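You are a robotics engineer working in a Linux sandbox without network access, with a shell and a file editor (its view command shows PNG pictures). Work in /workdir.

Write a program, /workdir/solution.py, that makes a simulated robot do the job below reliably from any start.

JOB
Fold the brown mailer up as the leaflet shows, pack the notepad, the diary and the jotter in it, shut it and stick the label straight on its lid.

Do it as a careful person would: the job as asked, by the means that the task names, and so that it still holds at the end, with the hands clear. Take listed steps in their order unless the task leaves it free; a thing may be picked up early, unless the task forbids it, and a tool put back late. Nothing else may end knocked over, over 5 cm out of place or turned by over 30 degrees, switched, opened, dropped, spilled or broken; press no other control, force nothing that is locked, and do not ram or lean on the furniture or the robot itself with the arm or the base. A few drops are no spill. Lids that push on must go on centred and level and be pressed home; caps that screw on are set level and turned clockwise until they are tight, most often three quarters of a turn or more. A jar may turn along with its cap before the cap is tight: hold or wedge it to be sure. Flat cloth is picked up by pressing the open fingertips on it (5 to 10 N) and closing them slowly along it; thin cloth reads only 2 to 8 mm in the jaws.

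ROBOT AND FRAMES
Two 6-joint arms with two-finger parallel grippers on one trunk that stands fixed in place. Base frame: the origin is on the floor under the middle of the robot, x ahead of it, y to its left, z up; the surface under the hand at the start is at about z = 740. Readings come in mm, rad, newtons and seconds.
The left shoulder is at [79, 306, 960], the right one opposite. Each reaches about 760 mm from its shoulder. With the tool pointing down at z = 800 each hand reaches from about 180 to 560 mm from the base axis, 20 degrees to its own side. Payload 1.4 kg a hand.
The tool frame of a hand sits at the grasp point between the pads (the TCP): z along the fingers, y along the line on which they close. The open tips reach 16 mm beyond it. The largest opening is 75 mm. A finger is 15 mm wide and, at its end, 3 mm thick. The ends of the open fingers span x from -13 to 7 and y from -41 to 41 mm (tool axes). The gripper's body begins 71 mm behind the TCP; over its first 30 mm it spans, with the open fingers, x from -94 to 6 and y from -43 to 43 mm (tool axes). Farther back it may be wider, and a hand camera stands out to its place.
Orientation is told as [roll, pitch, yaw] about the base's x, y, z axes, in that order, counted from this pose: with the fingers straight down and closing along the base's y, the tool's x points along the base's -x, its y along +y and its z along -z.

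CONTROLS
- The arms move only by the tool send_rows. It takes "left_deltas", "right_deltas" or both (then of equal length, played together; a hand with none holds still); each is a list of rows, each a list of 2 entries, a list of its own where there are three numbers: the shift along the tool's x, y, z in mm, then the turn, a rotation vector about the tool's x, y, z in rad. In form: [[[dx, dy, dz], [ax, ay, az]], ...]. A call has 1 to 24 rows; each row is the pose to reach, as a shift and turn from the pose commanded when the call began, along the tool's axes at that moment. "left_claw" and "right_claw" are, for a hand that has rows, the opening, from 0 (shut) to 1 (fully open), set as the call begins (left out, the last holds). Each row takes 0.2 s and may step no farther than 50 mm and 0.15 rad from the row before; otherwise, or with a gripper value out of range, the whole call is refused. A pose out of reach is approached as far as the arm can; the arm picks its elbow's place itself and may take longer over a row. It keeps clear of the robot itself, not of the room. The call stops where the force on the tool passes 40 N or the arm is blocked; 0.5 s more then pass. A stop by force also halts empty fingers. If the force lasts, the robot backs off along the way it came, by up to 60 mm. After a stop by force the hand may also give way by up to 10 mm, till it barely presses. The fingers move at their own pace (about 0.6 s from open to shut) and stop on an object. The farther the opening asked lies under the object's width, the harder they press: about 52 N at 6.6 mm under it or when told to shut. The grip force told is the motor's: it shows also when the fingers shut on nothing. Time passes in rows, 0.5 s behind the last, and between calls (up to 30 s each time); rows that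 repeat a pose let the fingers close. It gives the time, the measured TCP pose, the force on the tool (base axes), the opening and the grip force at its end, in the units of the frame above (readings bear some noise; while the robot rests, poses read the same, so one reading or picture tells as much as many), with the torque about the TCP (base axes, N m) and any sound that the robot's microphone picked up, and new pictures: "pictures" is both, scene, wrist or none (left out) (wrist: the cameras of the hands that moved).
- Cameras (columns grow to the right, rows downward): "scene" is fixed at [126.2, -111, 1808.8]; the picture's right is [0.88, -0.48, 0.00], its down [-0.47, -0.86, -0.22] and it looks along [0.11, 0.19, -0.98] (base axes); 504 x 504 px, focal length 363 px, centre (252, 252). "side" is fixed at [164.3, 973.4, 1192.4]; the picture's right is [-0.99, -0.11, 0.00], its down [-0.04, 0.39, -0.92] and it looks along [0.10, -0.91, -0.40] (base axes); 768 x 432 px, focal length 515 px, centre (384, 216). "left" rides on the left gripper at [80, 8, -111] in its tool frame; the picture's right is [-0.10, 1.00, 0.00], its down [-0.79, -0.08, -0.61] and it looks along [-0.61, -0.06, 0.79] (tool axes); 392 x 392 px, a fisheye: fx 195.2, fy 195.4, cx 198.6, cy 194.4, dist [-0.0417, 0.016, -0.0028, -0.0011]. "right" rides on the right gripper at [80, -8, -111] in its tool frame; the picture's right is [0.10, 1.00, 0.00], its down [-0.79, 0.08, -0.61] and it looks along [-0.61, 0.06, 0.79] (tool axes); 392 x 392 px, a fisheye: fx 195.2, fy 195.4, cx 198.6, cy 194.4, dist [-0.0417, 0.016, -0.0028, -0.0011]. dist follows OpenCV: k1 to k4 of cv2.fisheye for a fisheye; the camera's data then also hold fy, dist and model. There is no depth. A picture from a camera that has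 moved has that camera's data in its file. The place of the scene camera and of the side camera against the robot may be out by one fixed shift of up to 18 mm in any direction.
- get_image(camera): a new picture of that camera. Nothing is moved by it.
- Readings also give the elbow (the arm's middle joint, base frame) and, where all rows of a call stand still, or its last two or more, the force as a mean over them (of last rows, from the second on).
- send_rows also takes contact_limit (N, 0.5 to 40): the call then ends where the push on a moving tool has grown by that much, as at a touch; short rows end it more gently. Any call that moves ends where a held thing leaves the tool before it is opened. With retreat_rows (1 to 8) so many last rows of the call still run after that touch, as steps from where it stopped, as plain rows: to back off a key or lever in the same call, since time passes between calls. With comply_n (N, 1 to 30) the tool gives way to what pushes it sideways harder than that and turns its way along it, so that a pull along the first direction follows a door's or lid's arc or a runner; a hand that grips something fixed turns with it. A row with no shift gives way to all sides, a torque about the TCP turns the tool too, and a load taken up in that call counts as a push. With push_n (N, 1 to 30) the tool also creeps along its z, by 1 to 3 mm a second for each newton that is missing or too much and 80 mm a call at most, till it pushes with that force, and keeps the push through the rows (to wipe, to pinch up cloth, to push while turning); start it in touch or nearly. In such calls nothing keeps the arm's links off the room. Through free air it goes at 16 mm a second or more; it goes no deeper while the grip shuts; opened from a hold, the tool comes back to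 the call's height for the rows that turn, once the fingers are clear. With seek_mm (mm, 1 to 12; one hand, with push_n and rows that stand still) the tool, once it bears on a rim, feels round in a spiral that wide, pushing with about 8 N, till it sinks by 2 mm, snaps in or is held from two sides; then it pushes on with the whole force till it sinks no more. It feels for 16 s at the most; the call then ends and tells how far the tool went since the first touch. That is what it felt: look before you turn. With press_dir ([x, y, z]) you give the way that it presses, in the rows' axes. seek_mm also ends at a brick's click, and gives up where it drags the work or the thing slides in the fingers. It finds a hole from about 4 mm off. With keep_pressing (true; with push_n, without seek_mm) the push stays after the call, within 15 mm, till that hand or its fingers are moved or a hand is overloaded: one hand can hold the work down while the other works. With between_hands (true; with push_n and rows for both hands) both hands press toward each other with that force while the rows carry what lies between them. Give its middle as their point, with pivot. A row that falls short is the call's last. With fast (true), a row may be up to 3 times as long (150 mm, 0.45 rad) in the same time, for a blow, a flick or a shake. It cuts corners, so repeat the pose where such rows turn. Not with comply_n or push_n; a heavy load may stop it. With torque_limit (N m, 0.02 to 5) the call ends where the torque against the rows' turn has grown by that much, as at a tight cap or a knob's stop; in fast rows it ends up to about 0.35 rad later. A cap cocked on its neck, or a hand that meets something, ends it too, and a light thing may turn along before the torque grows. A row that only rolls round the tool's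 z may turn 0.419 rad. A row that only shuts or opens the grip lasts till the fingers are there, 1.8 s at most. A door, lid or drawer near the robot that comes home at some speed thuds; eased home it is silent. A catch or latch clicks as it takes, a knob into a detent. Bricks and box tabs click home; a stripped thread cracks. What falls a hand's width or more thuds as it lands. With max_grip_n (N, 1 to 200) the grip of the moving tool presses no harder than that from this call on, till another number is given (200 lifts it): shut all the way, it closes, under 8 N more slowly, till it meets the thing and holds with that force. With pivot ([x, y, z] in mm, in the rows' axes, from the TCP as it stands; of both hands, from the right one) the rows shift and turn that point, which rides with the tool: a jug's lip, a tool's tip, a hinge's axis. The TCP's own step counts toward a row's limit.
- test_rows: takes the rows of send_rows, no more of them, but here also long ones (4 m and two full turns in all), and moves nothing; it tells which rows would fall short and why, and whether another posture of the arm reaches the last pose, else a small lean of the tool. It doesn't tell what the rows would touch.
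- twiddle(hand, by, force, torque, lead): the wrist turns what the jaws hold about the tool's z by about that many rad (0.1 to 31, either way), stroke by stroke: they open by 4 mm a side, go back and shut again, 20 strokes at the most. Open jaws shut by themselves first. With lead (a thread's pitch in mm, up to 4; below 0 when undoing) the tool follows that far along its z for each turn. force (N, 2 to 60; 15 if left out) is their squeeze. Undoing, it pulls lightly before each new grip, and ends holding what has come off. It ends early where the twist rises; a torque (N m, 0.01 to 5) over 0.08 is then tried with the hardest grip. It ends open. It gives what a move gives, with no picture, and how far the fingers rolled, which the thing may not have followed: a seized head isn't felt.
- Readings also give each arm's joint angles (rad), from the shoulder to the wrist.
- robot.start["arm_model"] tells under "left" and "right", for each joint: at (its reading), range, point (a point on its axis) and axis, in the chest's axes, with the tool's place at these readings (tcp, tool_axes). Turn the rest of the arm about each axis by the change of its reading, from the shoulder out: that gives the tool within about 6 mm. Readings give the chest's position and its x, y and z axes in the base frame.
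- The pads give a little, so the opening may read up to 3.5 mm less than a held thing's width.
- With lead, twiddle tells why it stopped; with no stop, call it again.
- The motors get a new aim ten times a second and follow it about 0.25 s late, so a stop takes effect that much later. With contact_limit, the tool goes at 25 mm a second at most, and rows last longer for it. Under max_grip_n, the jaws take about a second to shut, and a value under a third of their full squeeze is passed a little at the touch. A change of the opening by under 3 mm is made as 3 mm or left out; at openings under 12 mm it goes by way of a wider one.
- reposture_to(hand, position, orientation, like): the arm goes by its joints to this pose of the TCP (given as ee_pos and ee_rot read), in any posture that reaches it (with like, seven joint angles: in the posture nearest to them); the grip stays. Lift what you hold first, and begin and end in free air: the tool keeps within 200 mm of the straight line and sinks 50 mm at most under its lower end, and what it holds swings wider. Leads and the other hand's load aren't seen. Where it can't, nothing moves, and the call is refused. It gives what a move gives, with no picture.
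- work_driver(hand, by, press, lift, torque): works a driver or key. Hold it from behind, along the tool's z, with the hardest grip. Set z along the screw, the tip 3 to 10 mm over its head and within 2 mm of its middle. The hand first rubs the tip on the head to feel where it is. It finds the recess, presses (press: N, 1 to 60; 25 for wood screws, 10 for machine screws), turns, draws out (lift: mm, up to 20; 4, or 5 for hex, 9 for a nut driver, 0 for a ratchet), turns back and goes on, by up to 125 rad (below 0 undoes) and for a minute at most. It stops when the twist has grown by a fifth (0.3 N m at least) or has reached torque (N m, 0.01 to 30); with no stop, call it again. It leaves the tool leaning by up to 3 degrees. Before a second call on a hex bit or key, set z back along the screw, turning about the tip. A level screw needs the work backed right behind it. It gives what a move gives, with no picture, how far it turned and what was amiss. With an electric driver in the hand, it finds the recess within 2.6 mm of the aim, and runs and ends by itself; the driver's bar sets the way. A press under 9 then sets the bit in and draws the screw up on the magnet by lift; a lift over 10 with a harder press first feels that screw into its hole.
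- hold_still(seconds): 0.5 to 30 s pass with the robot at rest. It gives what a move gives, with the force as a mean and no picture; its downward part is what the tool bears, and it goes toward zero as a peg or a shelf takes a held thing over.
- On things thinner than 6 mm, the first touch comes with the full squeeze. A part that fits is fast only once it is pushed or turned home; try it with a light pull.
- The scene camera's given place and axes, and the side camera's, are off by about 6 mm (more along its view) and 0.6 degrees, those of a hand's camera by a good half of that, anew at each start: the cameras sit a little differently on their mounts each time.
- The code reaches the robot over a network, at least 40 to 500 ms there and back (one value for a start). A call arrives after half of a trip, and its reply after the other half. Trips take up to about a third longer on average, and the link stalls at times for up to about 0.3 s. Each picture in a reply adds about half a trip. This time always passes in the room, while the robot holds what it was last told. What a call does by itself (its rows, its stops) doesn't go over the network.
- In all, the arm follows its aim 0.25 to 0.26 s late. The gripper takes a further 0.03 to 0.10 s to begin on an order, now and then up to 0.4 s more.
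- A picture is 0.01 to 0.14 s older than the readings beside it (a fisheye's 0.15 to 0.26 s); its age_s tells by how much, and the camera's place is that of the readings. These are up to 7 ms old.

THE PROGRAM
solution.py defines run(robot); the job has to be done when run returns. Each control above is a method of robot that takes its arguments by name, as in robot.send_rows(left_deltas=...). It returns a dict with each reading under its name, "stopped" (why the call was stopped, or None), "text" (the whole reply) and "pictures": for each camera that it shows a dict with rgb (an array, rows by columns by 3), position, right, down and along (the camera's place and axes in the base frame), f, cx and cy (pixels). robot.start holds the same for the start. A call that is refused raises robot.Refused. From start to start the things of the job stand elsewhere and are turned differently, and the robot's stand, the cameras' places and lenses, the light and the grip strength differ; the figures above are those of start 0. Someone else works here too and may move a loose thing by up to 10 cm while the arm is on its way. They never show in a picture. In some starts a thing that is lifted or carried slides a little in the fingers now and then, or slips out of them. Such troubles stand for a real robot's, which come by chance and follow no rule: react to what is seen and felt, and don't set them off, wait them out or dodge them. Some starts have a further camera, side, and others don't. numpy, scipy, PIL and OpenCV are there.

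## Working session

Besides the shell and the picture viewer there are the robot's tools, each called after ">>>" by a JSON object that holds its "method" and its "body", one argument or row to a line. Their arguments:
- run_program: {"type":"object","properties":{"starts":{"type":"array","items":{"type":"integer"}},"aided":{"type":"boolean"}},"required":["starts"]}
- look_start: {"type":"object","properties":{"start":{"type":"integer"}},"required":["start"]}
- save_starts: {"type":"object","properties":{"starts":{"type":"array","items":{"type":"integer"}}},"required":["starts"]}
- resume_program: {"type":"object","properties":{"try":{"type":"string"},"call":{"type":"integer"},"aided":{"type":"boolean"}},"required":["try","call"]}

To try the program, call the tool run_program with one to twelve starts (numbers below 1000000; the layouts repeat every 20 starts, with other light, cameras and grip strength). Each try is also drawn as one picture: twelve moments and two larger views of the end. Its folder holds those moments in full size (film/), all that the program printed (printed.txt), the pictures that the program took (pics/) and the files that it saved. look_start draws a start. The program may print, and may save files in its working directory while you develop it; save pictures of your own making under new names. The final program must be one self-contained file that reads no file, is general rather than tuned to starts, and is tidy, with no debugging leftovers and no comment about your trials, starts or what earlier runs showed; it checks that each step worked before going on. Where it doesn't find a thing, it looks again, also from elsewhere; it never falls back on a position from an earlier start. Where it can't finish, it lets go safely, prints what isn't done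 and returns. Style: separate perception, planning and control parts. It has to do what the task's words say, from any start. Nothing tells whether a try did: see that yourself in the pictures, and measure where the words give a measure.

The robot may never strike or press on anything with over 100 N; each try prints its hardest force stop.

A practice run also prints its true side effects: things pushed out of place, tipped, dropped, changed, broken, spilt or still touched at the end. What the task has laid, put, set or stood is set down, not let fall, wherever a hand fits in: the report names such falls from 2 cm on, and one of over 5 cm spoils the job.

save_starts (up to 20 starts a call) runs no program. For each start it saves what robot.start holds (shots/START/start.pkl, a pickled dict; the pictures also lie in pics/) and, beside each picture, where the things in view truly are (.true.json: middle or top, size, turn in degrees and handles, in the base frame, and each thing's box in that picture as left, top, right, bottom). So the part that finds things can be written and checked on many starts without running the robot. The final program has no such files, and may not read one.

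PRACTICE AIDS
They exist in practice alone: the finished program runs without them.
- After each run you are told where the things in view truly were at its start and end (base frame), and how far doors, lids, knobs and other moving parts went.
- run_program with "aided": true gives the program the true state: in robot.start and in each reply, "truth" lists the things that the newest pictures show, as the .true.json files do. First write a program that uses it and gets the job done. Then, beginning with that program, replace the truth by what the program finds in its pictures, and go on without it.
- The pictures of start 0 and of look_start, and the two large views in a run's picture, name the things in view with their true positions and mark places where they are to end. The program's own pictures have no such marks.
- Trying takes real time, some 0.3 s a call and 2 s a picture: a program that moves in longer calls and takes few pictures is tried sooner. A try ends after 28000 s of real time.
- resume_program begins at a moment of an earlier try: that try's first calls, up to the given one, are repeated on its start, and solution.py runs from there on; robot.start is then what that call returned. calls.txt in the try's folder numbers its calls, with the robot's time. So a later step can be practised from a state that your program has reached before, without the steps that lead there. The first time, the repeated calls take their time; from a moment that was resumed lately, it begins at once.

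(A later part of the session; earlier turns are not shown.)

```bash
cd /workdir; cat runs/009*/log.txt | cut -c1-150
```

```text
[397.9 106.  740. ] -4.984760004823434
CK survey 24
 [26] above l [ 7.7 71.8 19.9] e[-2.3  1.8 -0.1] r0 F[-6.3  1.1  1.2] w0
 [29] settled l [10.4 69.9 19.9] e[ 0.4 -0.1 -0.1] r0 F[ 1.9 -0.3 -2.4] w0
 [31] touch 0 (0, 0, 0) l [ 9.9 69.5  6. ] e[-0.1 -0.5  3. ] r0 F[ 1.  -0.1  9.5] w0
     by picture [ 8.1 68.9  3. ]
 [33] F (0, 0, -20) l [ 9.6 70.2  4.6] e[-0.4  0.2  1.6] r0 F[ 2.7 -0.1 23.4] w0
 [34] F (0, -5, -20) l [ 9.3 67.2  4.8] e[-0.7 -2.8  1.8] r0 F[ 1.4  4.4 23.1] w0
 [35] F (0, 5, -20) l [10.  72.8  4.7] e[-0.   2.8  1.7] r1 F[ 0.9 -3.2 23.6] w0
 [36] F (5, 0, -20) l [11.3 70.9  4.6] e[1.3 0.9 1.6] r0 F[-4.9  0.6 22.7] w0
 [37] F (-5, 0, -20) l [ 5.4 69.5  3.8] e[-4.6 -0.5  0.8] r1 F[ 4.4  0.2 22.9] w0
 [39] above l [ 9.8 69.9 18.9] e[-0.2 -0.1 -1.1] r0 F[ 5.7 -0.8 -1.4] w0
 [40] settled l [10.1 70.3 20.7] e[0.1 0.3 0.7] r0 F[ 2.5 -0.5 -1.9] w0
 [42] touch 0 (0, 20, 0) l [ 8.8 71.   6.1] e[-1.2  1.   3.1] r0 F[ 0.7 -0.1 10.6] w0
     by picture [ 7.4 68.6  4.1]
 [45] above l [ 9.1 71.1 19.1] e[-0.9  1.1 -0.9] r0 F[ 4.3 -1.9 -3.6] w0
 [48] settled l [10.8 70.5 20. ] e[0.8 0.5 0. ] r0 F[ 3.   0.4 -1.7] w0
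 [50] touch 0 (0, 40, 0) l [ 8.7 71.3  6. ] e[-1.3  1.3  3. ] r0 F[-1.7  0.8 13.8] w0
     by picture [ 7.4 70.1  5.4]
 [53] above l [ 8.3 70.6 20.2] e[-1.7  0.6  0.2] r0 F[-6.4  1.2  1.4] w0
 [56] settled l [ 9.  70.7 19.9] e[-1.   0.7 -0.1] r1 F[-0.8 -1.2 -1.3] w0
 [58] touch 0 (-20, 0, 0) l [10.  70.1  6.3] e[-0.   0.1  3.3] r0 F[-1.7  0.7  8.7] w0
     by picture [ 6.6 68.4  3.1]
 [61] above l [ 9.6 70.7 18.8] e[-0.4  0.7 -1.2] r0 F[ 6.5 -3.1 -2.8] w0
 [64] settled l [12.2 69.5 22.2] e[ 2.2 -0.5  2.2] r0 F[-1.4  1.1  0.4] w0
 [66] touch 0 (-90, 0, -15) l [11.7 68.4  8.3] e[ 1.7 -1.6  5.3] r1 F[-0.2 -0.9  9.4] w0
     by picture [ 7.8 68.3  5.3]
 [69] above l [ 9.3 70.6 19.3] e[-0.7  0.6 -0.7] r0 F[-5.  -1.5  0.9] w0
 [72] settled l [11.7 69.6 19.7] e[ 1.7 -0.4 -0.3] r0 F[ 1.9  0.5 -0.7] w0
 [74] touch 0 (-90, 0, 50) l [10.2 65.3  7.9] e[ 0.2 -4.7  4.9] r2 F[-2.5 -0.1  8.4] w0
     by picture [ 6.8 65.3  6.5]
 [77] above l [ 9.3 69.5 20.2] e[-0.7 -0.5  0.2] r0 F[-6.9 -0.2  1.4] w0
 [77] settled l [ 9.3 69.5 20.2] e[-0.7 -0.5  0.2] r0 F[-6.9 -0.2  1.4] w0
 [79] touch 0 (0, 0, 20) l [ 9.7 70.1  5.8] e[-0.3  0.1  2.8] r0 F[-3.9  1.2 10.1] w0
     by picture [ 6.8 69.3  3.9]
 [81] F (0, 0, -20) l [ 9.2 70.9  4.2] e[-0.8  0.9  1.2] r0 F[-0.1  1.  22.6] w0
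 [82] F (0, -5, -20) l [ 9.  69.3  4.6] e[-1.  -0.7  1.6] r0 F[-0.8  4.8 22.7] w0
 [83] F (0, 5, -20) l [ 9.6 74.   3.8] e[-0.4  4.   0.8] r1 F[-1.4 -3.  23. ] w0
 [84] F (5, 0, -20) l [10.8 71.4  4.2] e[0.8 1.4 1.2] r1 F[-5.5  1.5 22.8] w0
 [85] F (-5, 0, -20) l [ 4.7 71.1  3.4] e[-5.3  1.1  0.4] r1 F[ 2.  -0.1 23. ] w0
 [87] above l [ 9.5 70.9 20. ] e[-0.5  0.9  0. ] r0 F[-4.6 -1.5  2.8] w0
 [90] settled l [ 7.2 69.2 17.4] e[-2.8 -0.8 -2.6] r0 F[ 3.2  1.2 -1.9] w0
 [92] touch 0 (0, 0, 45) l [ 7.4 68.4  6.3] e[-2.6 -1.6  3.3] r1 F[-6.   1.   9.2] w0
     by picture [ 3.8 68.8  4.8]
 [95] above l [ 9.4 70.4 19.5] e[-0.6  0.4 -0.5] r0 F[ 3.  -0.3 -2.8] w75
 [95] settled l [ 9.4 70.4 19.5] e[-0.6  0.4 -0.5] r0 F[ 3.  -0.3 -2.8] w75
 [97] touch 75 (0, 0, 20) l [ 9.7 70.3  6.6] e[-0.3  0.3  3.6] r0 F[-1.   1.2  8.6] w75
     by picture [ 7.  69.7  4. ]
 [100] above l [10.6 70.6 20. ] e[0.6 0.6 0. ] r0 F[-3.2 -1.1  2.2] w75
 [100] settled l [10.6 70.6 20. ] e[0.6 0.6 0. ] r0 F[-3.2 -1.1  2.2] w75
 [102] touch 75 (0, 0, 50) l [13.7 70.6  7.2] e[3.7 0.6 4.2] r1 F[-0.4  0.6  7.8] w74
     by picture [ 9.7 68.8  5.9]
  TRUE[105] end ([402.0, 107.0, 741.0], -5.0, 0) 
```

```bash
cd /workdir && ls && wc -l src/* && cat src/a_geometry.py src/b_arm.py
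```

```text
__pycache__
build.py
col.py
dev.py
geo0.py
harness.py
lib.py
mont.py
pics
runs
shots
solution.py
src
start0
t1.py
t2.py
t3.py
t4.py
t5.py
t6.py
tl.py
v
  169 src/a_geometry.py
  119 src/b_arm.py
  179 src/c_vision.py
   96 src/d_scene.py
  154 src/e_control.py
   35 src/g_job.py
  752 total
"""Fold a roll-end mailer, pack three books into it, shut it and label it.

Lengths are in mm and angles in degrees unless a name says otherwise.  The
mailer's frame has its origin under the middle of the floor panel, u toward
the lid, v to the left and z up.
"""
import re

import cv2
import numpy as np
from scipy import ndimage
from scipy.optimize import least_squares
from scipy.spatial.transform import Rotation

# =============================================================================
# Geometry
# =============================================================================

TABLE_Z = 740.0
HANDS = ("left", "right")
SIDE = {"left": 1, "right": -1}
OTHER = {"left": "right", "right": "left"}
TOOL_DOWN = np.diag([-1.0, 1.0, -1.0])


def vec(*a):
    return np.array(a, float)


def unit(v):
    return np.asarray(v, float) / np.linalg.norm(v)


def rot(w):
    """Rotation matrix of a rotation vector (rad)."""
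    x, y, z = w
    angle = (x * x + y * y + z * z) ** 0.5
    if angle < 1e-12:
        return np.eye(3)
    k = np.array([[0, -z, y], [z, 0, -x], [-y, x, 0]]) / angle
    return np.eye(3) + np.sin(angle) * k + (1 - np.cos(angle)) * (k @ k)


def rotvec(matrix):
    return Rotation.from_matrix(matrix).as_rotvec()


def rx(deg):
    return rot((np.radians(deg), 0, 0))


def ry(deg):
    return rot((0, np.radians(deg), 0))


def rz(deg):
    return rot((0, 0, np.radians(deg)))


def wrap(deg, period=360.0):
    return (deg + period / 2) % period - period / 2


class Pose:
    """A rigid motion: a rotation R, then a shift p."""

    def __init__(self, p=(0, 0, 0), R=None):
        self.p = np.array(p, float)
        self.R = np.eye(3) if R is None else R

    def __matmul__(self, other):
        return Pose(self.p + self.R @ other.p, self.R @ other.R)

    def __call__(self, points):
        return np.asarray(points, float) @ self.R.T + self.p

    def inv(self):
        return Pose(-self.R.T @ self.p, self.R.T)

    def shifted(self, d):
        return Pose(self.p + d, self.R)

    def toward(self, other, share):
        turn = rotvec(self.R.T @ other.R)
        return Pose(self.p + share * (other.p - self.p), self.R @ rot(share * turn))

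    def gap(self, other):
        """Distance (mm) and angle (rad) to another pose."""
        return np.linalg.norm(other.p - self.p), np.linalg.norm(rotvec(self.R.T @ other.R))

    @property
    def yaw(self):
        return np.degrees(np.arctan2(self.R[1, 0], self.R[0, 0]))


def on_table(x, y, yaw):
    return Pose((x, y, TABLE_Z), rz(yaw))


# ---- The die-cut blank ------------------------------------------------------

CARD = 3.0


def arc(u, v, radius, start, end, n=6):
    return [(u + radius * np.cos(a), v + radius * np.sin(a)) for a in np.radians(np.linspace(start, end, n))]


def both_sides(half):
    return half + [(u, -v) for u, v in reversed(half)]


def die_cut():
    """name -> (parent, a point of its crease, the crease's axis, outline), parents first."""
    panels = {
        "floor": (None, None, None, both_sides([(-59, 108.2), (59, 108.2)])),
        "front": ("floor", (-59, 0), (0, 1),
                  both_sides([(-106.5, 0.01), (-107.8, 5), (-111.5, 8.7), (-116.5, 10), (-116.5, 105), (-59, 105)])),
        "back": ("floor", (59, 0), (0, -1), both_sides([(59, 105), (117, 105)])),
        "lid": ("back", (117, 0), (0, -1), both_sides([(117, 97.5), (231, 97.5)])),
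        "tuck": ("lid", (231, 0), (0, -1), both_sides([(231, 92.5)] + arc(263.5, 72.5, 20, 90, 0))),
    }
    ear = [(61.5, 105), (61.5, 155), (65, 159.5), (100, 159.5), (114, 135), (115, 105)]
    flaps = {
        "front ear": ("front", 105, [(-u, v) for u, v in ear]),
        "back ear": ("back", 105, ear),
        "outer": ("floor", 108.2, [(-59, 108.2), (-59, 166.3), (59, 166.3), (59, 108.2)]),
        "top": ("outer", 166.3, [(-56, 166.3), (-56, 173.2), (56, 173.2), (56, 166.3)]),
        "inner": ("top", 173.2, [(-56, 173.2), (-53, 228.5), (53, 228.5), (56, 173.2)]),
        "wing": ("lid", 97.5, [(119.5, 97.5), (125, 113), (135, 126), (150, 137), (169, 146), (207.5, 146),
                               (225, 97.5)]),
    }
    for hand, s in SIDE.items():
        for name, (parent, v, outline) in flaps.items():
            parent = f"{hand} {parent}" if parent in flaps else parent
            panels[f"{hand} {name}"] = (parent, (0, s * v), (s, 0), [(a, s * b) for a, b in outline])
    return panels


PANELS = die_cut()
CREASES = [name for name in PANELS if name != "floor"]


def panel_poses(folds):
    """Where each panel's flat coordinates go, in the mailer's frame, at these crease angles."""
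    poses = {}
    for name, (parent, point, axis, _) in PANELS.items():
        if parent is None:
            poses[name] = Pose()
            continue
        R = rot(np.radians(folds.get(name, 0.0)) * vec(*axis, 0))
        pivot = vec(*point, CARD / 2)
        poses[name] = poses[parent] @ Pose(pivot - R @ pivot, R)
    return poses


def outline_samples(outline, spacing):
    """Points along a polygon, with the outward normal at each."""
    corners = np.array(outline, float)
    following = np.roll(corners, -1, 0)
    sense = np.sign(np.sum(corners[:, 0] * following[:, 1] - corners[:, 1] * following[:, 0]))
    points, normals = [], []
    for a, b in zip(corners, following):
        length = np.linalg.norm(b - a)
        count = int(round(length / spacing))
        for i in range(count):
            points.append(a + (b - a) * (i + 0.5) / count)
            normals.append(sense * vec(b[1] - a[1], a[0] - b[0]) / length)
    return np.array(points), np.array(normals)


# =============================================================================
# The arm's model
# =============================================================================

JOINTS = [0, 1, 3, 4, 5, 6]                                  # the third listed joint is a dummy
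STIFFNESS = vec(80, 80, 80, 12, 12, 12)                      # N m / rad
FRICTION = np.radians([0.26, 0.75, 0.55, 0.42, 0.44, 0.40])  # how far a moving joint trails its aim
TIP = vec(2, 0, 16)                                          # the shut fingertips in the tool's frame
FULL_OPENING = 75.0


def camera_mount(hand):
    s = SIDE[hand]
    axes = np.column_stack([(-0.097 * s, 0.9953, 0), (-0.7875, -0.0767 * s, -0.6115), (-0.6086, -0.0595 * s, 0.7913)])
    return Pose((80.3, 7.9 * s, -111.3), Rotation.from_matrix(axes).as_matrix())


def nudge(x):
    """A small rigid motion from three shifts and three turns."""
    return Pose(x[:3], rot(np.radians(x[3:6])))


class ArmModel:
    """Kinematics of one arm, as its motors tell it and, after calibration, as it truly is.

    errors: joint offsets (6), camera mount (6), arm base (6), sag under gravity (5).
    """

    ERROR_MEAN = np.r_[np.zeros(16), -0.8, 0, 0.05, 0.04, 0.25, 0.5, 0.4]
    ERROR_SIGMA = np.r_[[1.5] * 6, [3.0] * 3, [0.4] * 3, [4.0] * 3, 1.0, 1.5, 0.5, 0.03, 0.05, 0.15, 0.4, 0.3]

    def __init__(self, start, hand):
        model = start["arm_model"][hand]
        chest = Pose(start["chest position"], np.array(start["chest axes"], float).T)
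        self.at = np.array(model["at"])[JOINTS]
        self.low, self.high = np.array(model["range"])[JOINTS].T
        self.points = chest(np.array(model["point"])[JOINTS])
        self.axes = np.array([unit(a) for a in np.array(model["axis"])[JOINTS]]) @ chest.R.T
        self.home = chest @ Pose(model["tcp"], Rotation.from_matrix(np.array(model["tool_axes"]).T).as_matrix())
        self.mount = camera_mount(hand)
        self.errors = self.ERROR_MEAN.copy()

    def chain(self, q):
        """The tool's pose, and a point on and the direction of each joint's axis."""
        R, shift = np.eye(3), np.zeros(3)
        points, axes = np.empty((6, 3)), np.empty((6, 3))
        for i in range(6):
            points[i], axes[i] = R @ self.points[i] + shift, R @ self.axes[i]
            R = R @ rot(self.axes[i] * (q[i] - self.at[i]))
            shift = points[i] - R @ self.points[i]
        return Pose(shift, R) @ self.home, points, axes

    def told(self, q):
        return self.chain(q)[0]

    def gravity_torque(self, q):
        tool, points, axes = self.chain(q)
        centres = np.array([points[0], (points[1] + points[2]) / 2, (points[2] + points[3]) / 2,
                            points[4], points[5], tool((-40, 0, -85))])
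        weights = np.triu(np.ones((6, 6))) * vec(0, 1.3, 1.0, 0.45, 0.4, 0.7) * 9.81e-3
        lever = weights @ centres - weights.sum(1)[:, None] * points
        return lever[:, 0] * axes[:, 1] - lever[:, 1] * axes[:, 0]

    def true(self, q, errors=None, torque=None):
        e = self.errors if errors is None else errors
        torque = self.gravity_torque(q) if torque is None else torque
        sag = np.r_[0, e[18:22] * torque[1:5], e[22] * np.tanh(torque[5] / 0.05)]
        base = Pose(self.points[0]) @ nudge(e[12:18]) @ Pose(-self.points[0])
        return base @ self.told(q + np.radians(e[:6] + sag))

    def camera(self, q, errors=None, torque=None):
        e = self.errors if errors is None else errors
        return self.true(q, e, torque) @ self.mount @ nudge(e[6:12])

    def solve(self, target, seed, forward=None, margin=0.0):
        """Joint angles that bring the tool to a pose, and what is left over (mm)."""
        q = np.array(seed, float)
        for _ in range(40):
            tool, points, axes = self.chain(q)
            now = forward(q) if forward else tool
            miss = np.r_[target.p - now.p, 200 * rotvec(target.R @ now.R.T)]
            if np.linalg.norm(miss) < 0.05:
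                break
            J = np.hstack([np.cross(axes, tool.p - points), 200 * axes]).T
            step = J.T @ np.linalg.solve(J @ J.T + 25 * np.eye(6), miss)
            q = np.clip(q + step * min(1.0, 0.4 / np.abs(step).max()), self.low + margin, self.high - margin)
        return q, np.linalg.norm(miss)

    def give(self, q, point, force):
        """How far the soft joints must be aimed beyond q to push with this force at a tool point."""
        tool, points, axes = self.chain(q)
        return np.cross(axes, tool(point) - points) @ force * 1e-3 / STIFFNESS


def hand_axes(yaw=0.0, forward=0.0, left=0.0):
    """The tool turned by yaw about the vertical, its fingers then swung forward and to the left."""
    swing = np.radians(vec(left, -forward, 0))
    return rot(swing) @ rz(yaw) @ TOOL_DOWN


class Aim:
    """Where a point of the tool shall be, how the tool is turned, and what force it shall exert there."""

    def __init__(self, place, R, force=(0, 0, 0), point=TIP):
        self.place, self.R = np.array(place, float), R
        self.force, self.point = np.array(force, float), np.array(point, float)

    @property
    def pose(self):
        return Pose(self.place - self.R @ self.point, self.R)

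    def toward(self, other, share):
        here = Pose(self.pose(other.point), self.R).toward(Pose(other.place, other.R), share)
        return Aim(here.p, here.R, self.force + share * (other.force - self.force), other.point)

    def shifted(self, d, force=None):
        return Aim(self.place + d, self.R, self.force if force is None else force, self.point)
```

```bash
cd /workdir && cat src/c_vision.py src/d_scene.py
```

```text
# =============================================================================
# Perception
# =============================================================================

class Picture:
    """A camera's picture with its lens, its given pose and its colour classes."""

    def __init__(self, name, data):
        self.name = name
        self.rgb = np.asarray(data["rgb"])
        axes = np.column_stack([data["right"], data["down"], data["along"]])
        self.pose = Pose(data["position"], Rotation.from_matrix(axes).as_matrix())
        self.focal = vec(data["f"], data.get("fy", data["f"]))
        self.centre = vec(data["cx"], data["cy"]) - 0.5
        self.dist = np.array(data["dist"], float) if data.get("model") == "fisheye" else None
        self.smooth = cv2.GaussianBlur(self.rgb.astype(np.float32), (0, 0), 0.6) + 2.0
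        red, green, blue = np.moveaxis(self.smooth, 2, 0)
        self.light = self.smooth.mean(2)
        self.warm, self.yellow = np.log(red / green), np.log(green / blue)
        self.table = (self.warm < -0.06) & (self.yellow > -0.3) & (self.light > 22)
        self.card = (self.warm > 0.09) & (self.warm + self.yellow > 0.3) & (self.yellow > 0.13) & (self.light > 25)

    def project(self, points, pose=None):
        """Pixels of base-frame points, seen from the given pose."""
        pose = pose or self.pose
        local = (np.asarray(points, float) - pose.p) @ pose.R
        if self.dist is None:
            return self.centre + self.focal * local[..., :2] / np.maximum(local[..., 2:], 1.0)
        radius = np.hypot(local[..., 0], local[..., 1]) + 1e-9
        angle = np.arctan2(radius, local[..., 2])
        return self.centre + self.focal * local[..., :2] * (self._bent(np.minimum(angle, 1.7)) / radius)[..., None]

    def _bent(self, angle):
        k, t = self.dist, angle * angle
        return angle * (1 + t * (k[0] + t * (k[1] + t * (k[2] + t * k[3]))))

    def rays(self, pixels):
        """Unit directions of pixels in the camera's own axes."""
        xy = (np.asarray(pixels, float) - self.centre) / self.focal
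        radius = np.linalg.norm(xy, axis=-1, keepdims=True) + 1e-9
        if self.dist is None:
            angle = np.arctan(radius)
        else:
            angles = np.linspace(0, 1.7, 400)
            angle = np.interp(radius, self._bent(angles), angles)
        return np.concatenate([xy / radius * np.sin(angle), np.cos(angle)], -1)

    def inside(self, pixels):
        height, width = self.light.shape
        ok = ((pixels >= 2) & (pixels <= (width - 3, height - 3))).all(-1)
        if self.dist is not None:
            ok &= np.linalg.norm(pixels - self.centre, axis=-1) < 192
        return ok

    @staticmethod
    def sample(layer, pixels):
        flat = np.asarray(pixels, np.float32).reshape(-1, 2)
        layer = layer.astype(np.float32, copy=False)
        planes = [layer] if layer.ndim == 2 else np.moveaxis(layer, 2, 0)
        values = [ndimage.map_coordinates(p, flat.T[::-1], order=1) for p in planes]
        return np.stack(values, -1).reshape(np.shape(pixels)[:-1] + layer.shape[2:])


class Shape:
    """The mailer's panels and edge samples, placed by a pose and crease angles."""

    def __init__(self, spacing=5.0):
        self.samples = {}
        for name, (_, _, _, outline) in PANELS.items():
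            points, normals = outline_samples(outline, spacing)
            rim, _ = outline_samples(outline, 12.0)
            self.samples[name] = (points, normals)

    def edges(self, pose, folds):
        """Edge points on both faces, the edge's direction there and its outward normal."""
        poses = panel_poses(folds)
        faces, along, outward = [], [], []
        for name, (points, normals) in self.samples.items():
            place = pose @ poses[name]
            zero = np.zeros((len(points), 1))
            faces.append(np.stack([place(np.hstack([points, zero + z])) for z in (0, CARD)], 1))
            along.append(np.hstack([-normals[:, 1:], normals[:, :1], zero]) @ place.R.T)
            outward.append(np.hstack([normals, zero]) @ place.R.T)
        return np.concatenate(faces), np.concatenate(along), np.concatenate(outward)

    @staticmethod
    def mask(picture, camera, pose, folds, scale=2):
        """The mailer's silhouette, drawn `scale` times finer than the picture."""
        mask = np.zeros(np.array(picture.light.shape) * scale, np.uint8)
        for name, place in panel_poses(folds).items():
            corners = np.array(PANELS[name][3], float)
            steps = np.linspace(0, 1, 6, endpoint=False)[:, None]
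            rim = (corners[:, None] + steps * (np.roll(corners, -1, 0) - corners)[:, None]).reshape(-1, 2)
            for z in (0, CARD / 2, CARD):
                pixels = picture.project((pose @ place)(np.column_stack([rim, np.full(len(rim), z)])), camera)
                pixels = np.clip((pixels + 0.5) * scale - 0.5, -4000, 4000)
                cv2.fillPoly(mask, [np.round(pixels * 8).astype(np.int32)], 1, shift=3)
        return mask


SHAPE = Shape()


def silhouette(picture, camera, pose, folds):
    """Edge samples on the mailer's outline: (index, face), pixel, outward normal in the picture."""
    faces, along, _ = SHAPE.edges(pose, folds)
    pixels = picture.project(faces, camera)
    tangent = picture.project(faces[:, 0] + along, camera) - pixels[:, 0]
    tangent /= np.linalg.norm(tangent, axis=1, keepdims=True) + 1e-9
    normal = tangent[:, ::-1] * (1, -1)
    mask = SHAPE.mask(picture, camera, pose, folds)
    found = []
    for sign in (1, -1):
        face = (sign * np.einsum("nfk,nk->nf", pixels, normal)).argmax(1)
        pixel = pixels[np.arange(len(face)), face]
        ok = picture.inside(pixel)
        for reach in (1.5, 3.0):
            probe = np.round((pixel + sign * reach * normal + 0.5) * 2 - 0.5).astype(int)
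            probe = np.clip(probe, 0, np.array(mask.shape[::-1]) - 1)
            ok &= mask[probe[:, 1], probe[:, 0]] == 0
        found.append((np.flatnonzero(ok), face[ok], pixel[ok], sign * normal[ok]))
    return [np.concatenate(part) for part in zip(*found)]


def card_edges(picture, pixels, normals, reach):
    """How far along each normal the nearest step from card to table lies (nan: none)."""
    steps = np.arange(-reach - 3, reach + 3.01, 0.5)
    line = pixels[:, None] + steps[:, None] * normals[:, None]
    seen = picture.inside(line)
    card = (picture.sample(picture.card, line) > 0.5) & seen
    table = (picture.sample(picture.table, line) > 0.5) & seen
    colour = picture.sample(picture.smooth, line)
    level = colour[..., 0] - colour[..., 1] - 0.04 * colour[..., 1]
    k = np.arange(6, len(steps) - 6)
    middle = (level[:, k - 4] + level[:, k + 5]) / 2
    crossing = (level[:, k] >= middle) & (level[:, k + 1] < middle) & card[:, k - 5] & table[:, k + 6]
    offset = steps[k] + 0.5 * (level[:, k] - middle) / np.maximum(level[:, k] - level[:, k + 1], 1e-6)
    offset = np.where(crossing, offset, np.inf)
    best = offset[np.arange(len(offset)), np.abs(offset).argmin(1)]
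    return np.where(np.isfinite(best), best, np.nan)


def fit_edges(pictures, state, sigmas, reaches, start=None):
    """Fit parameters so that the mailer's drawn outline lies on its edges in the pictures.

    state(x) gives (camera poses, the mailer's pose, crease angles); the prior on x is zero
    with these sigmas.  Returns x, its covariance and the share of the outline that was matched.
    """
    sigmas = np.asarray(sigmas, float)
    x = np.zeros(len(sigmas)) if start is None else np.array(start, float)
    for reach in reaches:
        cameras, pose, folds = state(x)
        matches, drawn = [], 0
        for picture, camera in zip(pictures, cameras):
            index, face, pixel, normal = silhouette(picture, camera, pose, folds)
            offset = card_edges(picture, pixel, normal, reach) if len(index) else np.zeros(0)
            ok = np.isfinite(offset)
            matches.append((index[ok], face[ok], pixel[ok] + offset[ok, None] * normal[ok], normal[ok]))
            drawn += len(index)

        def residuals(y):
            cams, place, angles = state(y)
            faces = SHAPE.edges(place, angles)[0]
            return np.concatenate([np.einsum("nk,nk->n", p.project(faces[i, f], c) - target, n)
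                                   for p, c, (i, f, target, n) in zip(pictures, cams, matches)])

        r = residuals(x)
        nudges = np.diag(sigmas * 1e-3)
        J = np.column_stack([(residuals(x + d) - r) * 1e3 for d in nudges])
        step, scale = np.zeros(len(x)), max(0.6, reach / 4)
        for _ in range(8):
            weight = 0.5 / scale ** 2 / (1 + ((r + J @ step) / scale) ** 2) ** 2
            H = J.T @ (J * weight[:, None]) + np.eye(len(x))
            step = -np.linalg.solve(H, J.T @ (weight * r) + x / sigmas)
        x = x + step * sigmas
    matched = np.sum(np.abs(r + J @ step) < 1.2)
    return x, np.linalg.inv(H) * np.outer(sigmas, sigmas), matched, drawn


def table_grid(step, x_range=(100, 860), y_range=(-660, 700), z=TABLE_Z):
    xs, ys = np.arange(*x_range, step), np.arange(*y_range, step)
    X, Y = np.meshgrid(xs, ys, indexing="ij")
    return np.stack([X, Y, np.full(X.shape, z)], -1).astype(float)


def from_above(picture, layer, grid, camera=None):
    """A layer of a picture as it lies on a level grid; zero where the picture shows nothing."""
    pixels = picture.project(grid, camera)
    return picture.sample(layer, pixels) * picture.inside(pixels)


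def find_blank(pictures):
    """The flat blank's rough pose: where its outline best covers card and is ringed by table."""
    step, half = 4.0, 80
    grid = table_grid(step, (-150, 900), (-700, 700))
    evidence = sum(from_above(p, p.card.astype(np.float32) - p.table, grid) for p in pictures).astype(np.float32)
    best = (-np.inf, None)
    for yaw in np.arange(-60, 60.1, 2.0):
        stencil = np.zeros((2 * half + 1,) * 2, np.uint8)
        for _, _, _, outline in PANELS.values():
            cells = np.array(outline) @ rz(yaw)[:2, :2].T / step + half
            cv2.fillPoly(stencil, [np.round(cells[:, ::-1] * 8).astype(np.int32)], 1, shift=3)
        ringed = 2.0 * stencil - cv2.dilate(stencil, np.ones((13, 13), np.uint8))
        score = cv2.matchTemplate(evidence, ringed.astype(np.float32), cv2.TM_CCORR) / stencil.sum()
        i, j = np.unravel_index(score.argmax(), score.shape)
        if score[i, j] > best[0]:
            best = (score[i, j], on_table(*grid[i + half, j + half, :2], yaw))
    return best[1] if best[0] > 0.4 else None


def locate_camera(picture, camera, mailer):
    """A camera's pose in the flat blank's frame, with its covariance; None if too little is seen."""
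    def state(x):
        return [Pose(camera.p + x[:3], rot(np.radians(x[3:])) @ camera.R)], mailer, {}

    x, covariance, matched, drawn = fit_edges([picture], state, [15] * 3 + [4] * 3, [24, 16, 10, 6, 3, 2, 2])
    if matched < max(90, 0.4 * drawn):
        return None
    return mailer.inv() @ state(x)[0][0], covariance + np.diag([0.15] * 3 + [0.004] * 3)


class Calibration:
    """Finds the arms' errors, the fixed cameras' poses and the blank's pose from views of the flat blank."""

    FIXED_SIGMA = vec(11, 11, 12, 0.6, 0.6, 0.6)

    def __init__(self, models, mailer):
        self.models, self.mailer = models, mailer
        self.views, self.fixed = [], {}

    def joints(self, picture):
        """The joint readings at which a hand camera's picture was taken."""
        model = self.models[picture.name]
        return model.solve(picture.pose @ model.mount.inv(), model.at)[0]

    def camera(self, picture):
        if picture.name in self.models:
            return self.models[picture.name].camera(self.joints(picture))
        return self.fixed.get(picture.name, picture.pose)

    def add(self, picture):
        found = locate_camera(picture, self.camera(picture), self.mailer)
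        if found:
            q = self.joints(picture) if picture.name in self.models else None
            torque = None if q is None else self.models[picture.name].gravity_torque(q)
            self.views.append((picture.name, picture.pose, q, torque, found[0], np.linalg.cholesky(found[1])))
            self._solve()
        return found is not None

    def _solve(self):
        count = len(ArmModel.ERROR_MEAN)

        def errors(x, hand):
            first = 3 + count * HANDS.index(hand)
            return ArmModel.ERROR_MEAN + ArmModel.ERROR_SIGMA * x[first:first + count]

        def residuals(x):
            mailer, out = on_table(*x[:3]), [x[3:]]
            for name, given, q, torque, local, root in self.views:
                seen = mailer @ local
                expected = given if q is None else self.models[name].camera(q, errors(x, name), torque)
                miss = np.r_[expected.p - seen.p, np.degrees(rotvec(expected.R @ seen.R.T))]
                miss = miss / self.FIXED_SIGMA if q is None else np.linalg.solve(root, miss)
                out.append(miss / (1 + miss @ miss / 25) ** 0.25)
            return np.concatenate(out)

        x = np.r_[self.mailer.p[:2], self.mailer.yaw, np.concatenate(
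            [(self.models[h].errors - ArmModel.ERROR_MEAN) / ArmModel.ERROR_SIGMA for h in HANDS])]
        x = least_squares(residuals, x, method="lm", xtol=1e-4, ftol=1e-4).x
        self.mailer = on_table(*x[:3])
        for hand in HANDS:
            self.models[hand].errors = errors(x, hand)
        self.fixed = {name: self.mailer @ local for name, _, q, _, local, _ in self.views if q is None}
```

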